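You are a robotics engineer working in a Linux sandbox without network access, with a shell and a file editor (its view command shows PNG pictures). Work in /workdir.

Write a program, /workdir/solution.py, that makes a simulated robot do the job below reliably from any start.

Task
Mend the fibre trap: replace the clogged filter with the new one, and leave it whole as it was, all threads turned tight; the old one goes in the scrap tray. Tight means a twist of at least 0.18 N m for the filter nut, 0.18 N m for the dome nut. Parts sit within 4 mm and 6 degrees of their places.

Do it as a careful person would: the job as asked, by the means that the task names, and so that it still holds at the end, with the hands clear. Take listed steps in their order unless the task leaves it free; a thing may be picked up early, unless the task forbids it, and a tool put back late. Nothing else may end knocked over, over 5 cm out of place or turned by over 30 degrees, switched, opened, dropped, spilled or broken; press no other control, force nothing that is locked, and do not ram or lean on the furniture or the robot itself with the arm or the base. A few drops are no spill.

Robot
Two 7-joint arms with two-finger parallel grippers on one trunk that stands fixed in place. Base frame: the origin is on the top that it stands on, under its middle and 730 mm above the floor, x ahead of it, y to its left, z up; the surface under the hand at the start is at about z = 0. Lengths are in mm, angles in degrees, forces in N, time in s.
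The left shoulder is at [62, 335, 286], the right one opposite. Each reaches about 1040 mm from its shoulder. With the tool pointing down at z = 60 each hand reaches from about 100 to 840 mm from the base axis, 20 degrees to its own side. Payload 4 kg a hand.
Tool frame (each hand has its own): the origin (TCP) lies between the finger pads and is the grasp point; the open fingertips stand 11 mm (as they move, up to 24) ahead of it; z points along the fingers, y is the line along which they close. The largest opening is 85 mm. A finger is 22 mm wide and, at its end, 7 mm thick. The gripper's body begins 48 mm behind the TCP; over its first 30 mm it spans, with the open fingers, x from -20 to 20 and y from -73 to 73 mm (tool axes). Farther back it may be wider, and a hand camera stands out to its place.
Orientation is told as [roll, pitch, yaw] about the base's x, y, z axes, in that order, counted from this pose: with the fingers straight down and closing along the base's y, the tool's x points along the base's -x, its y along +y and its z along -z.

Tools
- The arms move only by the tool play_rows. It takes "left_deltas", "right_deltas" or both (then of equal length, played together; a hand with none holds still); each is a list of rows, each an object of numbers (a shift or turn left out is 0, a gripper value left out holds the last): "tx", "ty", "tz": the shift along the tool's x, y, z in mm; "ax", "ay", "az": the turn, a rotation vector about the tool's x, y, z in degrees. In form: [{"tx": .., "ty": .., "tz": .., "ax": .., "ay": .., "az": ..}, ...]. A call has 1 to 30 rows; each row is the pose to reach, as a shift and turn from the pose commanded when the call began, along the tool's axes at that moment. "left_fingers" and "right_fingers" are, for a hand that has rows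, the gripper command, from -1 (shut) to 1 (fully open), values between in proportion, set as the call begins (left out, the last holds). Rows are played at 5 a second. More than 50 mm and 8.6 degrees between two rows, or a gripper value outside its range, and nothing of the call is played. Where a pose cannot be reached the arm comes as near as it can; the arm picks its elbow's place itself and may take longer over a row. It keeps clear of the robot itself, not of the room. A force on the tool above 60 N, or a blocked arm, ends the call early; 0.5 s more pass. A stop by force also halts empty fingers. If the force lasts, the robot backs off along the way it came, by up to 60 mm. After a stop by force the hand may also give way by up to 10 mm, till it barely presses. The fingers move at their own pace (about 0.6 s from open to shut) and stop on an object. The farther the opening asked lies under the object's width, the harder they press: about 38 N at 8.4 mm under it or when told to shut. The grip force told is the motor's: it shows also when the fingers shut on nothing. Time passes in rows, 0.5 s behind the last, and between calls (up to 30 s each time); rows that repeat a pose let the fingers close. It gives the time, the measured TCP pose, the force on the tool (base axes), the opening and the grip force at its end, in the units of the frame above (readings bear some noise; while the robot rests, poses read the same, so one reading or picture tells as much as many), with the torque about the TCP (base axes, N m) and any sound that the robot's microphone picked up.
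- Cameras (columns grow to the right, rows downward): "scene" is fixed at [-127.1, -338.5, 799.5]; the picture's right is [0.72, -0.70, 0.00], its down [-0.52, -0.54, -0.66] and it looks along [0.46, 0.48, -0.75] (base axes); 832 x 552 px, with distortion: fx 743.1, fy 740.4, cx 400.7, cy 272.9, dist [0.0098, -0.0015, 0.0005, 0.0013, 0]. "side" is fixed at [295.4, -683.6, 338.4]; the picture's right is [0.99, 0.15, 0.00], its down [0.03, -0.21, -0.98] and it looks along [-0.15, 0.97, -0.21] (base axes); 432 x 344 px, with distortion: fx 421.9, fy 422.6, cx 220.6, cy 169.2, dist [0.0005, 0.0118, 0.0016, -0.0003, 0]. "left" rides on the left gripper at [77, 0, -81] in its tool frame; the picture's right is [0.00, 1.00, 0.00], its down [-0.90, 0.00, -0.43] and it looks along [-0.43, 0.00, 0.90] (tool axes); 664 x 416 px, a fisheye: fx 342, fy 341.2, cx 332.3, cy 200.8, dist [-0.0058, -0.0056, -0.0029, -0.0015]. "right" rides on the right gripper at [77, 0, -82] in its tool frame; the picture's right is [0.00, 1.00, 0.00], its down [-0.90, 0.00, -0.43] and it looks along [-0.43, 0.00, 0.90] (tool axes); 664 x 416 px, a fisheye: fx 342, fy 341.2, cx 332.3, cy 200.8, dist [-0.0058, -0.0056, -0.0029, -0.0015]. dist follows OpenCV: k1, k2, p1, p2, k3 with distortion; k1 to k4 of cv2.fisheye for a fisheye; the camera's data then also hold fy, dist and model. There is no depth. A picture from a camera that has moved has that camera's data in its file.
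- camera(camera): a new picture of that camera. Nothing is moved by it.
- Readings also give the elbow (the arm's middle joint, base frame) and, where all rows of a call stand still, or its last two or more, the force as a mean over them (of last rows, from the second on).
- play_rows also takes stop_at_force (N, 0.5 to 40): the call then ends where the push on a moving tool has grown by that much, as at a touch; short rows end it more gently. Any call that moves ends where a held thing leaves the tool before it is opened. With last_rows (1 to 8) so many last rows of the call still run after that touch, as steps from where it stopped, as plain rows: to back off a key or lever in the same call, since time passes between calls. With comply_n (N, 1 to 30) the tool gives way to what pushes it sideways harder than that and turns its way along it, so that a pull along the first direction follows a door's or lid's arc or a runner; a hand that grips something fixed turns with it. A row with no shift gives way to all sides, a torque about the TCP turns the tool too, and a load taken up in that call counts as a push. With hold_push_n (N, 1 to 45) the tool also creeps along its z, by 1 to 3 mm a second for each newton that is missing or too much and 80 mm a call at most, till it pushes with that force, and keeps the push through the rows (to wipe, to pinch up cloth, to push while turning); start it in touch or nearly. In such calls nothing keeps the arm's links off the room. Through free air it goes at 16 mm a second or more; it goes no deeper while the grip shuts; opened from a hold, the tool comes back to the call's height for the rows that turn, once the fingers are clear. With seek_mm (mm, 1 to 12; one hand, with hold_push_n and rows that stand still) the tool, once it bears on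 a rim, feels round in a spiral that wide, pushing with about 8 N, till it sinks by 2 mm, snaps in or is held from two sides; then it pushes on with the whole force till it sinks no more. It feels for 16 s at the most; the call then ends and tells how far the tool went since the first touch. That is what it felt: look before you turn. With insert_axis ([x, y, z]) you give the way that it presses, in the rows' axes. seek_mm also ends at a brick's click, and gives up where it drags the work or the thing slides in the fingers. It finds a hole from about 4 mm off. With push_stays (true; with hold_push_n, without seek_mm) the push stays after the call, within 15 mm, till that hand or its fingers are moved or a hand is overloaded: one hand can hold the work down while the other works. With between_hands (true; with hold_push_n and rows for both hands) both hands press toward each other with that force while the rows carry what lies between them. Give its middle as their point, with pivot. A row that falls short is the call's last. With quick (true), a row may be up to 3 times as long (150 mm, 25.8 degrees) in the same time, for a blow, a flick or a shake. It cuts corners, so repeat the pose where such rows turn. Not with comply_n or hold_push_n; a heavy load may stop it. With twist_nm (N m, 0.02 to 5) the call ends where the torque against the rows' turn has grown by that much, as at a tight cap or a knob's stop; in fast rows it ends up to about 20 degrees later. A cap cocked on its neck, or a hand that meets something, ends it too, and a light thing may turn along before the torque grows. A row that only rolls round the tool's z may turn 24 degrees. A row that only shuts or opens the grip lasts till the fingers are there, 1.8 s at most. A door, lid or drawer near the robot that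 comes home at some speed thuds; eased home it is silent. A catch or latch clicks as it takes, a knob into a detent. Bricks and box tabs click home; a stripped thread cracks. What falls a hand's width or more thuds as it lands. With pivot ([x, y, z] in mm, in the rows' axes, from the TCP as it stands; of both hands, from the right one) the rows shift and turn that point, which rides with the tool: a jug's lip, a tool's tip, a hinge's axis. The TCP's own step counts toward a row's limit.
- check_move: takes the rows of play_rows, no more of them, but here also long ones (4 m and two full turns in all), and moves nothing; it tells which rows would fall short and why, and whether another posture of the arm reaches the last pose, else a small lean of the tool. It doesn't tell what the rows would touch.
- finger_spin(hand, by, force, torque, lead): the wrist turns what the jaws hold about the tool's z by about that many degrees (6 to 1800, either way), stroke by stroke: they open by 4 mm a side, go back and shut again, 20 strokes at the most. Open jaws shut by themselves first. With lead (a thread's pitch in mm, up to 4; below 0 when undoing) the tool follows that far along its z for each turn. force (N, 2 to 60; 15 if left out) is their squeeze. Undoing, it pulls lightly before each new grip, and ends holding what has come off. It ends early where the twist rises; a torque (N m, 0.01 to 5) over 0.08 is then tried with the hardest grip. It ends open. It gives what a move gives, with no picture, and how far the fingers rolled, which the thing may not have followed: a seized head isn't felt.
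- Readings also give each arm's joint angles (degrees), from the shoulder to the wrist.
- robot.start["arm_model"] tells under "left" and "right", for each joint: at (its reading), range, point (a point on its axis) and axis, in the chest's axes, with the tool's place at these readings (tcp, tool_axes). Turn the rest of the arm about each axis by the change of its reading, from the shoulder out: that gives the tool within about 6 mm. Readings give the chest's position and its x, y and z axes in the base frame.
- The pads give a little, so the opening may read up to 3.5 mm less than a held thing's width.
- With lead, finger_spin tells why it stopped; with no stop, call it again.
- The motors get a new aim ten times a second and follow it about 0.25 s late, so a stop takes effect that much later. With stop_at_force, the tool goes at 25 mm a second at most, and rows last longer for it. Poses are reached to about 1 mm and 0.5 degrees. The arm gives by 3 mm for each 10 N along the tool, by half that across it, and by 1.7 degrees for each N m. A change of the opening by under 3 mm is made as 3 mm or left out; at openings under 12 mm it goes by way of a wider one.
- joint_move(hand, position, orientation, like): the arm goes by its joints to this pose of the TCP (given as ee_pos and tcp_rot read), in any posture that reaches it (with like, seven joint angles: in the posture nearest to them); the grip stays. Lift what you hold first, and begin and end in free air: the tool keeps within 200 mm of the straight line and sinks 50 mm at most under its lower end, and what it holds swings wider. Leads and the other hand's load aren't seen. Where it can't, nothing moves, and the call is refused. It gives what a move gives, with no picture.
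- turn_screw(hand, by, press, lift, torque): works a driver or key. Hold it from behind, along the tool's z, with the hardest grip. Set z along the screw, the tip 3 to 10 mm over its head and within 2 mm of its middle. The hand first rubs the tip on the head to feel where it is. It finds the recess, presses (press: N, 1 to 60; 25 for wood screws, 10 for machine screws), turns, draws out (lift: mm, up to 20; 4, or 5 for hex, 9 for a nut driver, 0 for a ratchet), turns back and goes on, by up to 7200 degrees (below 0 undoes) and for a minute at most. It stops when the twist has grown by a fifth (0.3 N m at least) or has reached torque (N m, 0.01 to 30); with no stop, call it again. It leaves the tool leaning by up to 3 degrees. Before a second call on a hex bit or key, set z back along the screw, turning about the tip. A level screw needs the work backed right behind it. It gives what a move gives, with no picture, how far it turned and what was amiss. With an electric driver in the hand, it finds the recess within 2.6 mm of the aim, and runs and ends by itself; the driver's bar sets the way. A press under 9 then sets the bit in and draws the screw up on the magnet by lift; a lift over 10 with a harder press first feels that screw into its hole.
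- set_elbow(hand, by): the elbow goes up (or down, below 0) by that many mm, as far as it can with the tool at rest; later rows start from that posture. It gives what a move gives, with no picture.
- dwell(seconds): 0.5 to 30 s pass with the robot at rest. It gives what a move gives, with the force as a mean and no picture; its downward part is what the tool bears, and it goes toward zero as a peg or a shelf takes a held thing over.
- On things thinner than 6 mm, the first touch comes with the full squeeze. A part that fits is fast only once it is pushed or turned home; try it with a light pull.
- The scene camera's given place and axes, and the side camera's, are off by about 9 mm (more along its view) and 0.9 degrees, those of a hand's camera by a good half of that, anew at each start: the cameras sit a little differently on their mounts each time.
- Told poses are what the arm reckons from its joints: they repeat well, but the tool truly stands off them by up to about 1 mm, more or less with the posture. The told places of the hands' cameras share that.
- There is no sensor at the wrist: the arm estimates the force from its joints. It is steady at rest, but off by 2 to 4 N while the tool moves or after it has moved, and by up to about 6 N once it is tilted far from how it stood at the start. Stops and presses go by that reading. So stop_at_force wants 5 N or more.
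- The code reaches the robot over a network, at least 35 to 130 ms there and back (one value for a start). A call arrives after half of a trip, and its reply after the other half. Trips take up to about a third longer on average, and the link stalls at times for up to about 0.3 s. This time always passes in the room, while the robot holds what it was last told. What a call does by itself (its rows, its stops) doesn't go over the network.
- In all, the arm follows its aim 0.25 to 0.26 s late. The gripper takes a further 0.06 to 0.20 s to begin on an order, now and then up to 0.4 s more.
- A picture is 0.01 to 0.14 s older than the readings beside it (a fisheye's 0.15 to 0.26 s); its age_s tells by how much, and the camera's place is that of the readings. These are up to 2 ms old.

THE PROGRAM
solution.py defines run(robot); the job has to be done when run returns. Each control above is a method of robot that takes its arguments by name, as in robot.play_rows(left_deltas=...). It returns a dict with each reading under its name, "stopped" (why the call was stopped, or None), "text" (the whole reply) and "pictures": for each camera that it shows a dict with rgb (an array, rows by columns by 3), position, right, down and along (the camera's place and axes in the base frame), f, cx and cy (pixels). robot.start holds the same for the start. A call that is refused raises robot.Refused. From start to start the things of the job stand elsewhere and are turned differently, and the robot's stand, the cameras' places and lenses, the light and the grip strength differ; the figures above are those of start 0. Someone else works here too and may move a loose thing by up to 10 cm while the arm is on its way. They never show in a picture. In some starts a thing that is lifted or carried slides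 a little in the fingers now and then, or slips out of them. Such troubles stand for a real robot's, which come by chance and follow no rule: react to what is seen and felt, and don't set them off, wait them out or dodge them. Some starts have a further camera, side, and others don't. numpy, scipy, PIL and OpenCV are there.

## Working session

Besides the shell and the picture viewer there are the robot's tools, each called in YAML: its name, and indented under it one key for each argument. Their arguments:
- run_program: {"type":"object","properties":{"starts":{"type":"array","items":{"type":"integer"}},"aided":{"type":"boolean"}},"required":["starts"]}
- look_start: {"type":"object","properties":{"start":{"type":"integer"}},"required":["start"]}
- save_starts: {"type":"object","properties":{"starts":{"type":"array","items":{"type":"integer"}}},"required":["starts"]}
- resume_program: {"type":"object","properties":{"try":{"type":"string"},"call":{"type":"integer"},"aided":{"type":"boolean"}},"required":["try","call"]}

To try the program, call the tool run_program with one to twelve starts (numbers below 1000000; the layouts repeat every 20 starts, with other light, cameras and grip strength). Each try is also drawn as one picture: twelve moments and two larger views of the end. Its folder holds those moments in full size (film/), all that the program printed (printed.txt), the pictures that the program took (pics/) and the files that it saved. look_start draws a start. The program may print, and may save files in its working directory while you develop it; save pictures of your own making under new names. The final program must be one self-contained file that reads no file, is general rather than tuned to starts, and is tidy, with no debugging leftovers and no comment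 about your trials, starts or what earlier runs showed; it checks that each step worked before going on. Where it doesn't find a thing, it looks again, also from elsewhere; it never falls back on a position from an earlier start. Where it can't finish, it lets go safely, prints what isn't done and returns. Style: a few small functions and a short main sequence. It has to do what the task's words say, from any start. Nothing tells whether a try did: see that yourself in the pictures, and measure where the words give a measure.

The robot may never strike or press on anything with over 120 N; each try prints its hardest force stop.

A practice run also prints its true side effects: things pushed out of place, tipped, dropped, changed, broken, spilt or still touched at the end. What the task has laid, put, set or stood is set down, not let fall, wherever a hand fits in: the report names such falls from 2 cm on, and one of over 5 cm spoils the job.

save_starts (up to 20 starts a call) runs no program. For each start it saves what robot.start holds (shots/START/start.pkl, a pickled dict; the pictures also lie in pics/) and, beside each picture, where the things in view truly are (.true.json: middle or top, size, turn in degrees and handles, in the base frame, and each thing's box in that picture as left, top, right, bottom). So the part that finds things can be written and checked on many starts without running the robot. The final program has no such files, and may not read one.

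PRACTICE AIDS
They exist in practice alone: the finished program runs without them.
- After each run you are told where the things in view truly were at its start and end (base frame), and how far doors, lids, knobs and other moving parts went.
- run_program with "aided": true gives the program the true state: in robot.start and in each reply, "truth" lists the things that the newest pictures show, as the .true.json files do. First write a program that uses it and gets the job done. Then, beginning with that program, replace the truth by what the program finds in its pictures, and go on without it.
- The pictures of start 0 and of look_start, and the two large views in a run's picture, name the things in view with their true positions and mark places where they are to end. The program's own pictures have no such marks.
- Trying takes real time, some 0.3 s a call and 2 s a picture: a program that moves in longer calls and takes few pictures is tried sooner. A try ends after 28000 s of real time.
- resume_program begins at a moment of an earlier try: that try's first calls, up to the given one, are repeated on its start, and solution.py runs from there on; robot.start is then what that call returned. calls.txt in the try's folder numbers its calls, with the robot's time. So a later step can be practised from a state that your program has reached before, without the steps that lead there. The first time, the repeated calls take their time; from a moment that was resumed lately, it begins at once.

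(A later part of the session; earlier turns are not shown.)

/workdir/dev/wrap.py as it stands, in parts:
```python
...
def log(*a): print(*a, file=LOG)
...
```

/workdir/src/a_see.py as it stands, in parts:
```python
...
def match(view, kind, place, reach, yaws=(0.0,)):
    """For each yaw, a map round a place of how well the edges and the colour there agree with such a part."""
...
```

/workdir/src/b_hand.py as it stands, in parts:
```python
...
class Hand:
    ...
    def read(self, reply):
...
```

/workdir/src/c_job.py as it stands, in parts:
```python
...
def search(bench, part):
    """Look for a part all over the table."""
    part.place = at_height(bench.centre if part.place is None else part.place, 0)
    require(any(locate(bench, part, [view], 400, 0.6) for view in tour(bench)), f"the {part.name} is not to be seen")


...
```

```bash
cd /workdir && cat > dev/sleeve.py <<'F'
import re,sys
for r in sys.argv[1:]:
    L=open(r+'/log.txt').read(); out=[]; on=False; step=''
    for l in L.split('\n'):
        if l.startswith(('>> refit','>> remove','>> scrap')): step=l
        if 'refit . sleeve' not in step: continue
        if l.startswith('!! refit') and out: out[-1].append(l[9:30])
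        m=re.match(r'#\d+ t(\S+) [LR] .*-> (\[.*?\]) .* gap (\S+)/(\S+)',l)
        if m:
            t,pos,gap=float(m[1]),eval(m[2]),float(m[3])
            if re.search(r"'gap': 5\d",l): on=True; t0=t; out.append([]); h0=None
            elif "'gap'" in l:
                if on: out[-1].append('open@%.0fs z%.0f g%.1f/%s'%(t-t0,z,*last))
                on=False
            last=(gap,m[4])
        m=re.search(r'truth foam sleeve (\[.*?\]) yaw \S+ tilt (\d+)',l)
        if m and on:
            z=eval(m[1])[2]-34.5; h=pos[2]-z
            if h0 is None or abs(h-h0)>3 or int(m[2])>2: out[-1].append('%.0fs g%.1f h%.0f z%.0f%s'%(t-t0,gap,h,z,' t'+m[2] if int(m[2])>1 else '')); h0=h
    print(r[-11:]); [print('  ',', '.join(o[:6]+o[6:][-2:])) for o in out]
F
python3 dev/sleeve.py runs/044_start69
```

```text
044_start69
   5s g55.2 h56 z20, 41s g55.2 h52 z16, open@42s z16 g55.2/1.7
   0s g54.8 h55 z0, 11s g55.2 h59 z156, open@46s z26 g55.2/1.5
   5s g54.8 h58 z18, 6s g54.8 h61 z20, open@13s z20 g54.8/1.3
   0s g55.2 h55 z0, 37s g55.2 h52 z16, open@38s z16 g55.2/1.7
   9s g54.8 h58 z158, 32s g55.2 h62 z26, open@36s z26 g55.2/2.2
   5s g54.8 h58 z18, open@13s z0 g54.4/0.9
   0s g55.2 h56 z0, open@36s z158 g55.2/1.0
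   6s g54.8 h56 z26, 14s g54.4 h61 z152, open@38s z26 g55.2/3.2
   5s g54.8 h58 z18, open@12s z0 g54.8/1.1
   5s g55.2 h56 z20, open@40s z158 g55.2/1.7
   5s g55.2 h56 z20, open@35s z16 g55.2/1.4
```

```bash
cd /workdir && ls && cat dev/build.sh && wc -l src/*.py && ls runs | tail -20
```

```text
__pycache__
dev
pics
runs
shots
solution.py
src
start0
#!/bin/bash
cd /workdir
cat src/[a-z]_*.py > solution.py
if [ "$1" = dev ]; then cat dev/wrap.py >> solution.py; fi
if [ "$1" = survey ]; then sed 's/^STOP_AFTER_SURVEY = False/STOP_AFTER_SURVEY = True/' dev/wrap.py >> solution.py; fi
python3 -m py_compile solution.py && wc -l solution.py
  297 src/a_see.py
  152 src/b_hand.py
  580 src/c_job.py
 1029 total
037_start8
038_start60
038_start61
038_start62
038_start63
038_start64
038_start65
038_start66
038_start68
038_start69
038_start71
038_start73
038_start79
039_start68
040_start68
041_start68
042_start68
043_start69
044_start69
tmp
```

```bash
cd /workdir && cat src/c_job.py | sed -n 1,520p
```

```text
# ------------------------------------------------------------------ the bench

TABLE = 520                 # the map of the table reaches this far from the trap
TWIST = 0.32                # N m that the wrist must feel at a nut; its reading is only good to about 0.1
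HIGH = 340.0                # a height of the TCP that clears everything on the table
# Upright cylinders as x, y, radius and the height of their top; for the hand, of their foot over the fingertips.
TRAP_SHAPE = [(0, 0, 68, 161), (STUD, 0, 20, 70), (70, 28, 55, 8), (70, -28, 55, 8)]
HAND_SHAPE = [(0, 50, 27, 44), (80, 28, 28, 84), (0, 0, 65, 124)]


@dataclass(eq=False)
class Part:
    name: str
    kind: Kind
    mark: int = 2           # it belongs on the left stud, the right one or the rod
    loose: bool = False     # it is out of the trap
    place: np.ndarray = None
    yaw: float = 0.0

    @property
    def shape(self):
        return [(0, 0, self.kind.radius, self.kind.height)] + [(STUD, 0, 18, 6)] * (self.kind is DOME)

    @property
    def yaws(self):
        """The turns at which it may look different."""
        return self.yaw + np.arange(-90, 90, {DOME: 2, TRAY: 10}[self.kind]) if self.kind in (DOME, TRAY) else [0.0]


def cylinders(shape, place, yaw):
    """A shape that is alike at both ends, set down at a place: centre, radius and top of each cylinder."""
    return [(place + spin(yaw) @ [x, y, 0] * end, radius, place[2] + top)
            for x, y, radius, top in shape for end in ((1, -1) if x else (1,))]


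class Bench:
    """What is known of the table and the things on it, and the hand that is at work there."""

    def __init__(self, robot):
        self.hands = [Hand(robot, "left"), Hand(robot, "right")]
        self.hand = None
        self.centre, self.ears = np.array([260.0, 0.0, 0.0]), 90.0
        self.open_table = np.zeros(2 * [2 * TABLE + 1])     # the room round each point, the job's things aside
        self.dome_room = []         # kept free while the dome is on the trap
        self.old_filter = Part("clogged filter", OLD_FILTER)
        self.new_filter = Part("new filter", NEW_FILTER, loose=True)
        self.tray = Part("scrap tray", TRAY, loose=True)
        self.dome = Part("dome", DOME)
        self.covers = [Part("left dome nut", DOME_NUT, 0), Part("right dome nut", DOME_NUT, 1), self.dome,
                       Part("filter nut", FILTER_NUT), Part("lid", LID), Part("sleeve", SLEEVE)]

    def others(self, part):
        return [p for p in (self.tray, self.new_filter, self.old_filter, *self.covers)
                if p is not part and p.loose and p.place is not None]

    def room(self, points):
        """How far points lie from anything on the table that is no part of the job."""
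        x, y, _ = np.clip(points - self.centre + TABLE, 0, 2 * TABLE).astype(int).T
        return self.open_table[y, x]

    def block(self, place):
        self.open_table = np.minimum(self.open_table, apart(self.centre + grid(TABLE), place) - 20)

    def spots(self, tray=None):
        """Where a part might be stood: on the near side of the table, or in the tray."""
        if tray:
            offsets = 3 * grid(8).reshape(-1, 3)
            return at_height(tray.place, 4) + offsets[norm(offsets, axis=1) < 25]
        return np.array(list(product(np.arange(70, self.centre[0] + 75, 10),
                                     self.centre[1] + np.arange(-330, 331, 10), [0])))

    def seat(self, hand, part):
        return at_height(hand.marks[part.mark], part.kind.seat)

    def facing(self, hand, part):
        """A hand's yaw for a part in the trap: its camera over a stud and clear of the dome."""
        if part.kind is DOME_NUT:
            return self.ears + 180 * (part.mark == 0)
        middle = hand.middle(self.centre)
        return middle + wrap(self.ears + 90 * (part.kind is DOME) - middle, 180)


def use(bench, hand):
    """Let this hand work, with the other one at rest."""
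    if hand is not bench.hand:
        withdraw(bench)
        bench.hand = hand
        hand.swing(at_height(bench.centre, HIGH), hand.middle(bench.centre))
    return hand


def cross(bench, goal):
    """Go over a place at a height that clears what stands on the way; gives the height for hovering."""
    hand = bench.hand
    height = max(215.0, hand.load.kind.hold + 140 if hand.load else 0)
    z = height if bench.room(np.linspace(hand.aim, goal, 30)).min() > 15 else height + 130
    for point in (at_height(hand.aim, z), at_height(goal, z)):
        if norm(point - hand.aim) > 3:
            hand.move(point)
    return height


def rise(bench):
    """Bring the working hand high over the trap, upright."""
    cross(bench, bench.centre)
    bench.hand.lean = 0.0
    bench.hand.move(at_height(bench.centre, HIGH))


def withdraw(bench):
    if bench.hand:
        rise(bench)
        bench.hand.rest()
        bench.hand = None


def travel(bench, hand, place, yaw, lean=0.0):
    """Go and hover over a place. Far ways lead by the trap, where there is room to turn the hand."""
    use(bench, hand)
    if apart(place, hand.aim) > 130 or abs(wrap(yaw - hand.aim_yaw)) > 10 or lean != hand.lean:
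        cross(bench, bench.centre)
        if abs(hand.swivel) > 40 and not hand.load:
            rise(bench)
            hand.swing(hand.aim, yaw)
        hand.lean = lean
        hand.move(hand.aim, yaw)
    height = cross(bench, place)
    hand.move(at_height(place, height), yaw)


def crowding(bench, part, places, yaw, lean, obstacles):
    """For each place, a figure that grows as the part and the hand on it come near anything else."""
    kind, axes = part.kind, tool_axes(0, lean, yaw)
    shape = [(axes @ [x, y * side, -z] + (kind.hold - FINGERS) * UP, radius) for side in (-1, 1)
             for x, y, radius, z in HAND_SHAPE + [(0, kind.width / 2 + 14, 14, 0)]]
    shape += [(centre, radius) for centre, radius, _ in cylinders(part.shape, 0 * UP, yaw + 90)]
    gaps = []
    for foot, radius in shape:
        gaps.append(bench.room(places + foot) - radius)
        gaps += [apart(places + foot, centre) - radius - size for centre, size, top in obstacles if top > foot[2] - 15]
    return np.exp(-np.array(gaps) / 12).sum(0)


def stances(bench, part, hands, places, yaws=range(0, 360, 15), leans=(0,), ignore=None):
    """Ways to hold a part at one of some places, as hand, place, yaw and lean; those with the most room first."""
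    obstacles = cylinders(TRAP_SHAPE, bench.centre, bench.ears)
    obstacles += [(axis, 75, math.inf) for axis in (0 * UP, *(hand.shoulder for hand in bench.hands))]
    obstacles += [c for p in bench.others(part) if p is not ignore for c in cylinders(p.shape, p.place, p.yaw)]
    obstacles += bench.dome_room if part.kind is DOME_NUT else []
    aside, options = apart(places, places.mean(0)), []
    for hand, yaw, lean in product(hands, yaws, leans):
        out = apart(places, hand.shoulder)
        margin = np.minimum(out - NEAREST, hand.farthest(215) - out)
        wrist = np.maximum(abs(wrap(yaw - hand.middle(places))),
                           abs(hand.wound(places, yaw) - hand.middle(bench.centre)))
        cost = (crowding(bench, part, places, yaw, lean, obstacles) + np.exp(-margin / 25) + 0.05 * (wrist / 90) ** 2
                + 0.3 * (aside / (aside.max() + 1)) ** 2 + 0.1 * (hand is not bench.hand) + abs(lean) / 10)
        cost[(margin < 0) | (wrist > 140)] = math.inf
        if cost.min() < math.inf:
            options.append((cost.min(), hand, places[cost.argmin()], yaw, lean))
    require(options, f"the {part.name} is out of reach")
    return [option[1:] for option in sorted(options, key=lambda option: option[0])]


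def go_to_best(bench, part, options):
    """Hover in the first stance from which the arm can go down to the part's height; gives that stance."""
    for hand, place, yaw, lean in options:
        if use(bench, hand).reaches(at_height(bench.centre, 215), place + part.kind.hold * UP, yaw, lean):
            travel(bench, hand, place, yaw, lean)
            return hand, place, yaw
    raise Trouble(f"the {part.name} is out of reach")


# ------------------------------------------------------------------ finding

def tour(bench):
    """Pictures of the table from above, from one place after another."""
    if bench.hand:
        rise(bench)
    for y, turn in product((0, -170, 170), (-90, 90)):
        point = at_height(bench.centre + [-30, y, 0], HIGH + 40)
        hand = use(bench, bench.hands[y > 0])
        hand.move(at_height(hand.aim, point[2]))
        hand.move(point, hand.middle(point) + turn)
        yield hand.look()


def locate(bench, part, views, reach, least=0.5):
    """Take a part's place from the best of its sightings near the last known one; False if there is none."""
    near = bench.centre if part.place is None else part.place
    taken = [p for p in bench.others(part) if TRAY not in (p.kind, part.kind)]
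    found = [seen for view in views for seen in sightings(view, part.kind, near, reach, part.yaws, 1 + (reach > 20))
             if seen.quality > least
             and all(apart(seen.place, p.place) > p.kind.radius + part.kind.radius - 4 for p in taken)]
    if found:
        best = max(found, key=lambda seen: seen.quality)
        part.place, part.yaw = best.place, best.yaw
    return bool(found)


def search(bench, part):
    """Look for a part all over the table."""
    part.place = at_height(bench.centre if part.place is None else part.place, 0)
    require(any(locate(bench, part, [view], 400, 0.6) for view in tour(bench)), f"the {part.name} is not to be seen")


def watch(bench, hand):
    """Look whether the loose things still stand where they did; True if one has been moved."""
    view, moved = hand.look(), False
    for part in bench.others(hand.load):
        before = part.place
        if apart(before, hand.pos) < 300 and sight(view, part.kind, before, 8, [part.yaw]).quality < 0.35:
            locate(bench, part, [view], 115, 0.65)
            moved |= apart(part.place, before) > 10
    return moved


def look_round(bench, hand, marks):
    """Pictures of the trap from all sides, which also put the hand's camera right."""
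    use(bench, hand)
    middle, views = hand.middle(bench.centre), []
    for z, turn, side in zip(4 * [320] + 4 * [220], (-120, -40, 40, 120, 120, 40, -40, -120), 4 * (-65, 65)):
        hand.move(at_height(bench.centre + side * along(middle + 90), z), middle + turn)
        views.append(hand.look())
    hand.mount, marks = calibrate(views, marks)
    hand.marks = np.array([*marks[:2], marks[:2].mean(0)])
    return views


def survey(bench):
    """Find the trap, the tray, the new filter and the free room on the table."""
    if not bench.hand:
        for hand in bench.hands:
            hand.rest()
    marks = next((m for m in (find_marks(view, bench.centre) for view in tour(bench)) if m is not None), None)
    require(marks is not None, "the trap is not to be seen")
    bench.centre = at_height(marks[2], 0)
    views = [view for hand in bench.hands for view in look_round(bench, hand, marks)]
    left, right, rod = np.mean([hand.marks for hand in bench.hands], axis=0)
    bench.centre, bench.ears = at_height(rod, 0), bearing(left - right)
    for part in (bench.tray, bench.new_filter):
        if not locate(bench, part, views[:4] + views[8:12], 400, 0.6):
            search(bench, part)
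    bare = np.any([bare_table(view, bench.centre, TABLE) for view in views], axis=0)
    known = [c for p in bench.others(None) for c in cylinders(p.shape, p.place, p.yaw)]
    for centre, radius, _ in known + cylinders(TRAP_SHAPE, bench.centre, bench.ears):
        bare |= apart(bench.centre + grid(TABLE), centre) < radius + 25
    bench.open_table = distances(distances(~bare) < 12) - 12
    _, place, yaw, _ = stances(bench, bench.dome, bench.hands, bench.spots())[0]
    bench.dome_room = cylinders(bench.dome.shape, place, yaw + 90)


def approach(bench, part, hands):
    """Hover over a loose thing that has just been seen there; gives the hand."""
    for _ in range(4):
        before = part.place
        places = bench.spots(part) if part is bench.tray else before[None]
        yaws = (part.yaw - 90, part.yaw + 90) if part.kind is DOME else range(0, 360, 15)
        hand, _, _ = go_to_best(bench, part, stances(bench, part, hands, places, yaws, (0, -20, 20)))
        if watch(bench, hand):
            continue
        if not locate(bench, part, [hand.look()], 115):
            search(bench, part)
        elif apart(part.place, before) < 15:
            return hand
    raise Trouble(f"the {part.name} does not stay where it is")


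def confirm(hand, part, place, tolerance):
    """See that a part stands at a place, and note where exactly."""
    seen = sight(hand.look(), part.kind, place, 8, part.yaws)
    require(seen.quality > 0.35 and apart(seen.place, place) < tolerance, f"the {part.name} is not where it should be")
    part.place, part.yaw = seen.place, seen.yaw


def check_load(hand):
    """See that the part is still in the fingers, and how it hangs there now; a tall one may have slid far."""
    kind, view = hand.load.kind, hand.look()
    if kind is SLEEVE:
        kind = replace(kind, outline=np.vstack([kind.outline, HEM.outline]) * [1, hand.gap / kind.width, 1, 1, 1, 1, 1])
    yaws = hand.yaw + hand.skew + (np.arange(-12, 13, 2) if kind is DOME else np.zeros(1))
    drops = range(-4, 29, 4) if kind.height > 50 else [0]
    seen = max((sight(view, kind, hand.held - drop * UP, 8, yaws) for drop in drops), key=lambda s: s.quality)
    require(hand.holds(kind) and (hand.force > 2 or seen.quality > 0.35), "it slipped out of the fingers")
    if seen.quality > 0.35:
        place, yaw, _ = fit(view, kind, seen.place, seen.yaw, 3.0 if kind.height > 50 else 0.01)
        if abs(place[2] - hand.held[2]) < 4 and kind in (OLD_FILTER, NEW_FILTER):
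            place = sight(view, kind, hand.held, 8).place
        hand.hang, hand.skew = (place - hand.pos) @ hand.axes, (yaw - hand.yaw) * (kind is DOME)


# ------------------------------------------------------------------ handling

def lower(hand, z, step=5.0, force=10.0):
    """Bring the held part, or else the fingers, slowly to a height; False if it touches something before."""
    return hand.feel(hand.aim + (z - hand.held[2]) * UP, step, force)


def straddle(hand, part):
    """From above, bring the open fingers down round a part. A nut on its thread needs no look."""
    kind = part.kind
    hand.move(hand.aim + at_height(part.place - hand.held, 0), gap=kind.width + 14)
    require(lower(hand, part.place[2] + kind.height + FINGERS + 8), "something is in the hand's way")
    if part.loose or not kind.thread:
        confirm(hand, part, part.place, 7)
    yaw = hand.aim_yaw + wrap(part.yaw + 90 - hand.aim_yaw, 180) * (kind is DOME)
    hand.settle(part.place, yaw)
    require(lower(hand, part.place[2] + kind.hold, 3), "something is in the fingers' way")
    hand.settle(part.place, yaw)


def grasp(hand, part):
    hand.grip(part.kind.squeeze)
    require(hand.holds(part.kind), f"the fingers have missed the {part.name}")
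    hand.hang, hand.skew = (part.place - hand.pos) @ hand.axes, (part.yaw - hand.yaw) * (part.kind is DOME)
    hand.load = part


def lift(hand, part):
    """Raise the grasped part, a soft one slowly. If it slides in the fingers, put it back and take a new grip."""
    z = part.place[2]
    for tries in range(4):
        goal = z + 25 if part.loose else max(part.kind.entry, z) + 10
        require(lower(hand, goal, 1 if hand.force < 5 else 4, 15), f"the {part.name} sticks")
        check_load(hand)
        if hand.held[2] > goal - 3.5 or tries == 3:
            break
        lower(hand, z - 3, 1.5, 7)
        if hand.held[2] < z + 5:
            let_go(hand, z)
            straddle(hand, part)
            grasp(hand, part)
    part.loose = True


def let_go(hand, z):
    """Leave the held part standing at a height, and raise the fingers just clear of it."""
    part = hand.load
    part.place, part.yaw, hand.load = at_height(hand.held, z), hand.yaw + hand.skew, None
    hand.grip(part.kind.width + 14)
    hand.move(hand.aim + max(z + part.kind.height + FINGERS + 12 - hand.held[2], 5) * UP, step=10)


def set_down(bench, hand, tray=None):
    """Stand the held part on a free spot of the table, or in the tray."""
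    part = hand.load
    for _ in range(3):
        options = stances(bench, part, [hand], bench.spots(tray), leans=[hand.lean], ignore=tray)
        _, place, yaw = go_to_best(bench, part, options)
        if not watch(bench, hand):
            break
    check_load(hand)
    hand.settle(place, yaw)
    lower(hand, place[2] + 20)
    lower(hand, place[2] - 3, 1.5, 7)
    if hand.held[2] > place[2] + 8:
        check_load(hand)
    if hand.held[2] > place[2] + 10:
        bench.block(place)
        raise Trouble("something is in the way")
    let_go(hand, place[2])
    confirm(hand, part, part.place, 8)


def line_up(hand, place):
    """Bring the held part exactly over a place in the trap, the dome with its ears over the studs."""
    check_load(hand)
    hand.settle(place, bearing(hand.marks[0] - hand.marks[1]) - hand.skew if hand.load.kind is DOME else hand.aim_yaw)


def insert(bench, hand):
    """Lower the held part onto its seat in the trap; a nut goes as far as its thread."""
    part, kind = hand.load, hand.load.kind
    seat = bench.seat(hand, part) + kind.thread * UP
    home = seat[2] + (4 if kind.thread else 7)
    line_up(hand, seat)
    for aside in (0 * UP, 0 * UP, *(0.8 * along(angle) for angle in (0, 180, 90, 270))):
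        lower(hand, kind.entry + 6)
        line_up(hand, seat + aside)
        lower(hand, seat[2] - 3, 1.5, 7)
        if hand.held[2] > home and kind is not DOME:
            hand.seek()
            lower(hand, seat[2] - 3, 1.5, 7)
        if hand.held[2] < home:
            let_go(hand, seat[2])
            confirm(hand, part, seat, 3.5)
            part.loose = False
            return
    raise Trouble(f"the {part.name} does not go on")


def wrench_hand(bench, part):
    """The hand whose wrist has the most play at a part in the trap."""
    return min(bench.hands, key=lambda hand: abs(wrap(bench.facing(hand, part) - hand.middle(bench.centre))))


def stroke_angle(nut):
    """How far a nut can be turned in one go with the hand clear of the dome."""
    return 60.0 if nut.kind is DOME_NUT else 120.0


def unscrew(hand, nut):
    """Turn the nut between the fingers, stroke by stroke, till a light pull raises it."""
    kind, angle = nut.kind, stroke_angle(nut)
    middle = hand.aim_yaw
    for turns in np.arange(angle, 360 * (kind.thread / PITCH + 3), angle) / 360:
        point = nut.place + (kind.hold + min(turns * PITCH, kind.thread)) * UP
        hand.move(point, middle - angle / 2, gap=kind.width + 14)
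        hand.move(point, middle + angle / 2, gap=0)
        require(hand.holds(kind), f"the fingers have missed the {nut.name}")
        if turns > 1 and turns * 360 % 120 < 1:
            z = hand.pos[2]
            hand.move(point + 4 * UP, step=2)
            if hand.pos[2] - z > 2.3:
                hand.move(hand.aim, middle)
                nut.place = at_height(hand.pos, hand.pos[2] - kind.hold)
                return
    raise Trouble(f"the {nut.name} does not come off")


def draw_tight(hand, nut, angle, idle):
    """Turn a nut on in short steps with the hardest grip; True once the torque has risen well over its idle reading."""
    point, yaw, twists = hand.aim, hand.aim_yaw, [0.0]
    hand.grip(0)
    for turn in np.arange(6, angle + 1, 6):
        hand.move(point, yaw - turn)
        twists.append(hand.twist - idle)
        if sum(twists[-2:]) / 2 > TWIST:
            return True
    return False


def tighten(bench, nut):
    """Run a nut down with a grip that slips before the thread can suffer, then draw it tight."""
    hand, kind, angle = wrench_hand(bench, nut), nut.kind, stroke_angle(nut)
    nut.place, first = bench.seat(hand, nut), bench.facing(hand, nut) + angle / 2
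    travel(bench, hand, nut.place, first)
    straddle(hand, nut)
    point, strokes, idle = hand.aim, round(360 * kind.thread / PITCH / angle) + 1, []
    for count in range(strokes + 8):
        hand.move(point, first, gap=kind.width + 14)
        idle.append(hand.twist)
        if count < strokes:
            hand.move(point, first - angle, gap=kind.width - 4)
            require(hand.holds(kind), f"the fingers have missed the {nut.name}")
        elif draw_tight(hand, nut, angle, np.mean(idle)):
            hand.move(point + 25 * UP, gap=kind.width + 14, step=10)
            return confirm(hand, nut, nut.place, 2)
    raise Trouble(f"the {nut.name} does not get tight")


# ------------------------------------------------------------------ the job

def sleeve_stays(hand, height, tolerance):
    """Raise the lid by so much, and see whether the sleeve is still on its seat."""
    require(lower(hand, LID.seat + height, 3, 15), "the lid sticks")
    seat = at_height(hand.marks[2], SLEEVE.seat)
    seen = sight(hand.look(), HEM, seat, 4, [hand.yaw])
    return seen.quality > 0.5 and apart(seen.place, seat) < tolerance


def free_lid(hand):
    """The sleeve may cling to the lid: rock the lid on the rod's tip till it comes away alone."""
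    for angle in (9, 13, 17, 17, 20, 20):
        if sleeve_stays(hand, 20, 2):
            break
        hand.rock(angle)
    require(sleeve_stays(hand, 37, 3.5), "the sleeve clings to the lid")


def take_out(bench, hand, part):
    """Grip a part in the trap and raise it off its seat."""
    part.place, part.yaw = bench.seat(hand, part), bench.ears
    travel(bench, hand, part.place, bench.facing(hand, part))
    straddle(hand, part)
    if part.kind.thread:
        unscrew(hand, part)
    grasp(hand, part)
    if part.kind is LID:
        free_lid(hand)
    lift(hand, part)


def fetch(bench, part, hands):
    """Pick up a loose part; gives the hand."""
    hand = approach(bench, part, hands)
    straddle(hand, part)
    grasp(hand, part)
    lift(hand, part)
    return hand


def remove(bench, part):
    """Take a part off the trap and stand it aside."""
    if not part.loose:
        hands = [wrench_hand(bench, part)] if part.kind is DOME_NUT else bench.hands
        hand = stances(bench, part, hands, bench.spots())[0][0]
        take_out(bench, hand, part)
        set_down(bench, hand)


def scrap(bench, part):
    """Take the clogged filter out and stand it in the tray."""
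    approach(bench, bench.tray, bench.hands)
    hand = stances(bench, part, bench.hands, bench.spots(bench.tray), ignore=bench.tray)[0][0]
    if part.loose:
        fetch(bench, part, [hand])
    else:
        take_out(bench, hand, part)
    set_down(bench, hand, bench.tray)


def refit(bench, part):
    """Put a part on the trap, and tighten it if it is a nut."""
    if part.loose:
        hand = fetch(bench, part, bench.hands)
        yaw = bench.ears - hand.skew if part.kind is DOME else bench.facing(hand, part)
        travel(bench, hand, bench.seat(hand, part), yaw, hand.lean)
```

```bash
cd /workdir && cat src/c_job.py | sed -n 520,600p; cat src/b_hand.py
```

```text
        travel(bench, hand, bench.seat(hand, part), yaw, hand.lean)
        insert(bench, hand)
    if part.kind.thread:
        tighten(bench, part)


def recover(bench):
    """After a mishap, put down what the hand still holds, raise the hand, and find what it has lost."""
    hand = bench.hand
    if not hand:
        return
    part = hand.load
    if part:
        clear = part.loose and lower(hand, max(hand.held[2], 125), 4, 15)
        hand.grip(0.8 * part.kind.squeeze)
        if hand.holds(part.kind) and hand.force > 2:
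            return set_down(bench, hand) if clear else insert(bench, hand)
        hand.load = None
    hand.grip(min((part.kind.width if part else hand.gap) + 14, 80))
    hand.move(at_height(hand.aim, max(hand.aim[2], 215)), step=15)
    if part:
        view, seat = hand.look(), bench.seat(hand, part) + part.kind.thread * UP
        part.loose = sight(view, part.kind, seat, 3, part.yaws).quality < 0.45
        part.place = at_height(hand.pos, 0)
        if part.loose and not locate(bench, part, [view], 115, 0.55):
            search(bench, part)


def leave(bench):
    """Let down whatever the hand still holds till it rests, and withdraw."""
    hand = bench.hand
    if hand and hand.load:
        lower(hand, -25, 2, 7)
        let_go(hand, hand.held[2])
    withdraw(bench)


def attempt(bench, step, *part):
    """Do a step, with fresh tries after a mishap; False if it can't be done."""
    for tries in range(8):
        try:
            if tries:
                recover(bench)
            step(bench, *part)
            return True
        except (Trouble, bench.hands[0].robot.Refused) as trouble:
            print(f"{step.__name__}: {trouble}")
    return False


def run(robot):
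    bench = Bench(robot)
    steps = [(survey,), *((remove, part) for part in bench.covers), (scrap, bench.old_filter),
             *((refit, part) for part in (bench.new_filter, *reversed(bench.covers)))]
    while steps and attempt(bench, *steps[0]):
        steps.pop(0)
    if steps:
        attempt(bench, recover)
    attempt(bench, leave)
    left = [f"{step[0].__name__} the {step[1].name}" for step in steps if step[1:]]
    print("Not done: " + ", ".join(left) if left else "The trap is mended.")


# ------------------------------------------------------------------ one arm

FINGERS = 24.0              # from the TCP to the fingertips
NEAREST, STRETCH = 266.0, 715.0     # from the shoulder: to the TCP in plan, and to the wrist
WRIST = 310.0               # from the wrist to the TCP


def tool_axes(roll, pitch, yaw):
    return Rotation.from_euler("xyz", [roll, pitch, yaw], degrees=True).as_matrix() @ np.diag([-1.0, 1.0, -1.0])


class Hand:
    """An arm that works with its fingers pointing down, or leaning about the line along which they close."""

    def __init__(self, robot, side):
        self.robot, self.side = robot, side
        self.shoulder = np.array([62.0, 335.0 if side == "left" else -335.0, 286.0])
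        self.mount = np.zeros(6)    # its camera's error
        self.marks = None           # where it sees the studs and the rod
        self.lean = 0.0             # the pitch that it keeps in its moves
        self.load = None            # the part in its fingers
        self.hang, self.skew = np.zeros(3), 0.0     # that part's place and yaw, from the tool's
        self.read(robot.start)
        self.aim, self.aim_axes = self.pos, self.axes

    def read(self, reply):
        self.pos = np.array(reply[self.side + "_ee_pos"], float)
        self.axes = tool_axes(*reply[self.side + "_tcp_rot"])
        self.yaw = reply[self.side + "_tcp_rot"][2]
        self.gap = reply[self.side + "_finger_gap"]
        self.force = reply[self.side + "_grasp_force"]
        self.twist = reply[self.side + "_ft_torque"][2]
        self.swivel = reply[self.side + "_joint angles"][2]

    @property
    def aim_yaw(self):
        return float(bearing(-self.aim_axes[:, 0]))

    @property
    def held(self):
        """The place of the part in its fingers, or else the point a finger's length above their tips."""
        if self.load:
            return self.pos + self.axes @ self.hang
        return self.pos + FINGERS * (self.axes[:, 2] + UP) - 11 * abs(self.axes[2, 0]) * UP

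    def holds(self, kind):
        """Whether the opening fits such a part. One that is gripped softly may squash."""
        return kind.width - (18 if kind.squeeze else 5) < self.gap < kind.width + 5

    def middle(self, point):
        """The yaw at which the wrist is in the middle of its range."""
        return bearing(point - self.shoulder) + 180

    def wound(self, point, yaw):
        return self.middle(point) + wrap(yaw - self.middle(point))

    def farthest(self, z):
        return math.sqrt(STRETCH ** 2 - (z + WRIST - self.shoulder[2]) ** 2)

    def within_reach(self, point):
        out = apart(point, self.shoulder)
        return point + (np.clip(out, NEAREST, self.farthest(point[2])) - out) * along(bearing(point - self.shoulder))

    def rows(self, poses):
        rows = []
        for point, axes in poses:
            turn = Rotation.from_matrix(self.aim_axes.T @ axes).as_rotvec(degrees=True)
            rows.append(dict(zip(("tx", "ty", "tz", "ax", "ay", "az"),
                                 map(float, [*(point - self.aim) @ self.aim_axes, *turn]))))
        return {self.side + "_deltas": rows}

    def reaches(self, via, point, yaw, lean):
        """Whether the arm could turn at one point, and then go over another and down to it."""
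        yaws = np.linspace(self.wound(self.aim, self.aim_yaw), self.wound(point, yaw), 5)
        poses = [(via, self.aim_axes)] + [(via, tool_axes(0, lean, turn)) for turn in yaws]
        poses += [(at_height(point, z), poses[-1][1]) for z in (via[2], point[2])]
        return "every row is in reach" in self.robot.check_move(**self.rows(poses))["text"]

    def play(self, poses, gap, **options):
        """Pass through poses; False if a touch ended that."""
        if gap is not None:
            options[self.side + "_fingers"] = gap / 42.5 - 1
        reply = self.robot.play_rows(**self.rows(poses), **options)
        self.read(reply)
        stopped, short = reply["stopped"] or "", "out of reach" in reply["text"]
        far = norm(poses[-1][0] - self.aim) > 25
        self.aim, self.aim_axes = (self.pos, self.axes) if stopped or short else poses[-1]
        if far or "hold_push_n" in options:
            self.aim = self.pos
        require("left the tool" not in stopped, "it slipped out of the fingers")
        require(not short, "the arm does not reach")
        require(not stopped or "stop_at_force" in options or "hold_push_n" in options, stopped)
        return not stopped

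    def move(self, point, yaw=None, gap=None, step=35.0, **options):
        """Set the fingers, then go straight to a point; False if a touch ended that."""
        start = np.array([0, math.degrees(math.asin(self.aim_axes[2, 0])), self.wound(self.aim, self.aim_yaw)])
        turn = np.array([0, self.lean, start[2] if yaw is None else self.wound(point, yaw)]) - start
        count = math.ceil(max(norm(point - self.aim) / step, norm(turn) / 8, 1))
        shares = [0] * (0 if gap is None else 3) + [(k + 1) / count for k in range(count)]
        poses = [(self.within_reach(self.aim + s * (point - self.aim)), tool_axes(*start + s * turn)) for s in shares]
        return all(self.play(poses[k:k + 20], gap, **options) for k in range(0, len(poses), 20))

    def feel(self, point, step=5.0, force=10.0):
        """Go slowly toward a point; False if a touch ended that."""
        return self.move(point, step=step, stop_at_force=force)

    def grip(self, gap):
        self.play([(self.aim, self.aim_axes)] * 2, gap)

    def rock(self, angle):
        """Tip the held part toward one finger and then the other, about the middle of its underside."""
        place = self.aim + self.aim_axes @ self.hang
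        rolls = angle * np.sin(np.linspace(0, 2 * math.pi, 25)[1:])
        turns = [self.aim_axes @ Rotation.from_euler("x", roll, degrees=True).as_matrix() for roll in rolls]
        self.play([(place - axes @ self.hang, axes) for axes in turns], None)

    def seek(self):
        """Feel round for the hole under the held part, and push it in."""
        down = [float(v) for v in -UP @ self.aim_axes]
        self.play([(self.aim, self.aim_axes)] * 2, None, hold_push_n=8, seek_mm=5, insert_axis=down)

    def settle(self, place, yaw):
        """Bring the held part, or else the fingers, exactly over a place."""
        for _ in range(8):
            miss = at_height(place - self.held, 0)
            if norm(miss) < 0.4 and abs(wrap(yaw - self.yaw)) < 0.3:
                break
            self.move(self.aim + 0.6 * miss, self.aim_yaw + 0.6 * wrap(yaw - self.yaw))

    def jump(self, point, orientation, like):
        reply = self.robot.joint_move(hand=self.side, position=[float(v) for v in point],
                                      orientation=[float(v) for v in orientation], like=[float(v) for v in like])
        self.read(reply)
        self.lean = 0.0
        self.aim, self.aim_axes = (self.pos, self.axes) if reply["stopped"] else (point, tool_axes(*orientation))
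        require(not reply["stopped"], reply["stopped"])

    def swing(self, point, yaw):
        """Go by the joints to a point in free air, with the elbow up."""
        sign, middle = np.sign(self.shoulder[1]), self.middle(point)
        self.jump(point, [0, 0, wrap(yaw)], [sign * (180 - middle), 15, 0, 105, 0, 60, sign * wrap(middle - yaw)])

    def rest(self):
        """Raise the arm out of the other one's way."""
        self.jump(self.shoulder + [420, 0, 514], [0, 65, 180], [0, -5, 0, 50, 0, 70, 0])

    def look(self):
        self.read(self.robot.dwell(seconds=0.5))
        return View(self.robot.camera(camera=self.side)["pictures"][self.side], self.mount)
```

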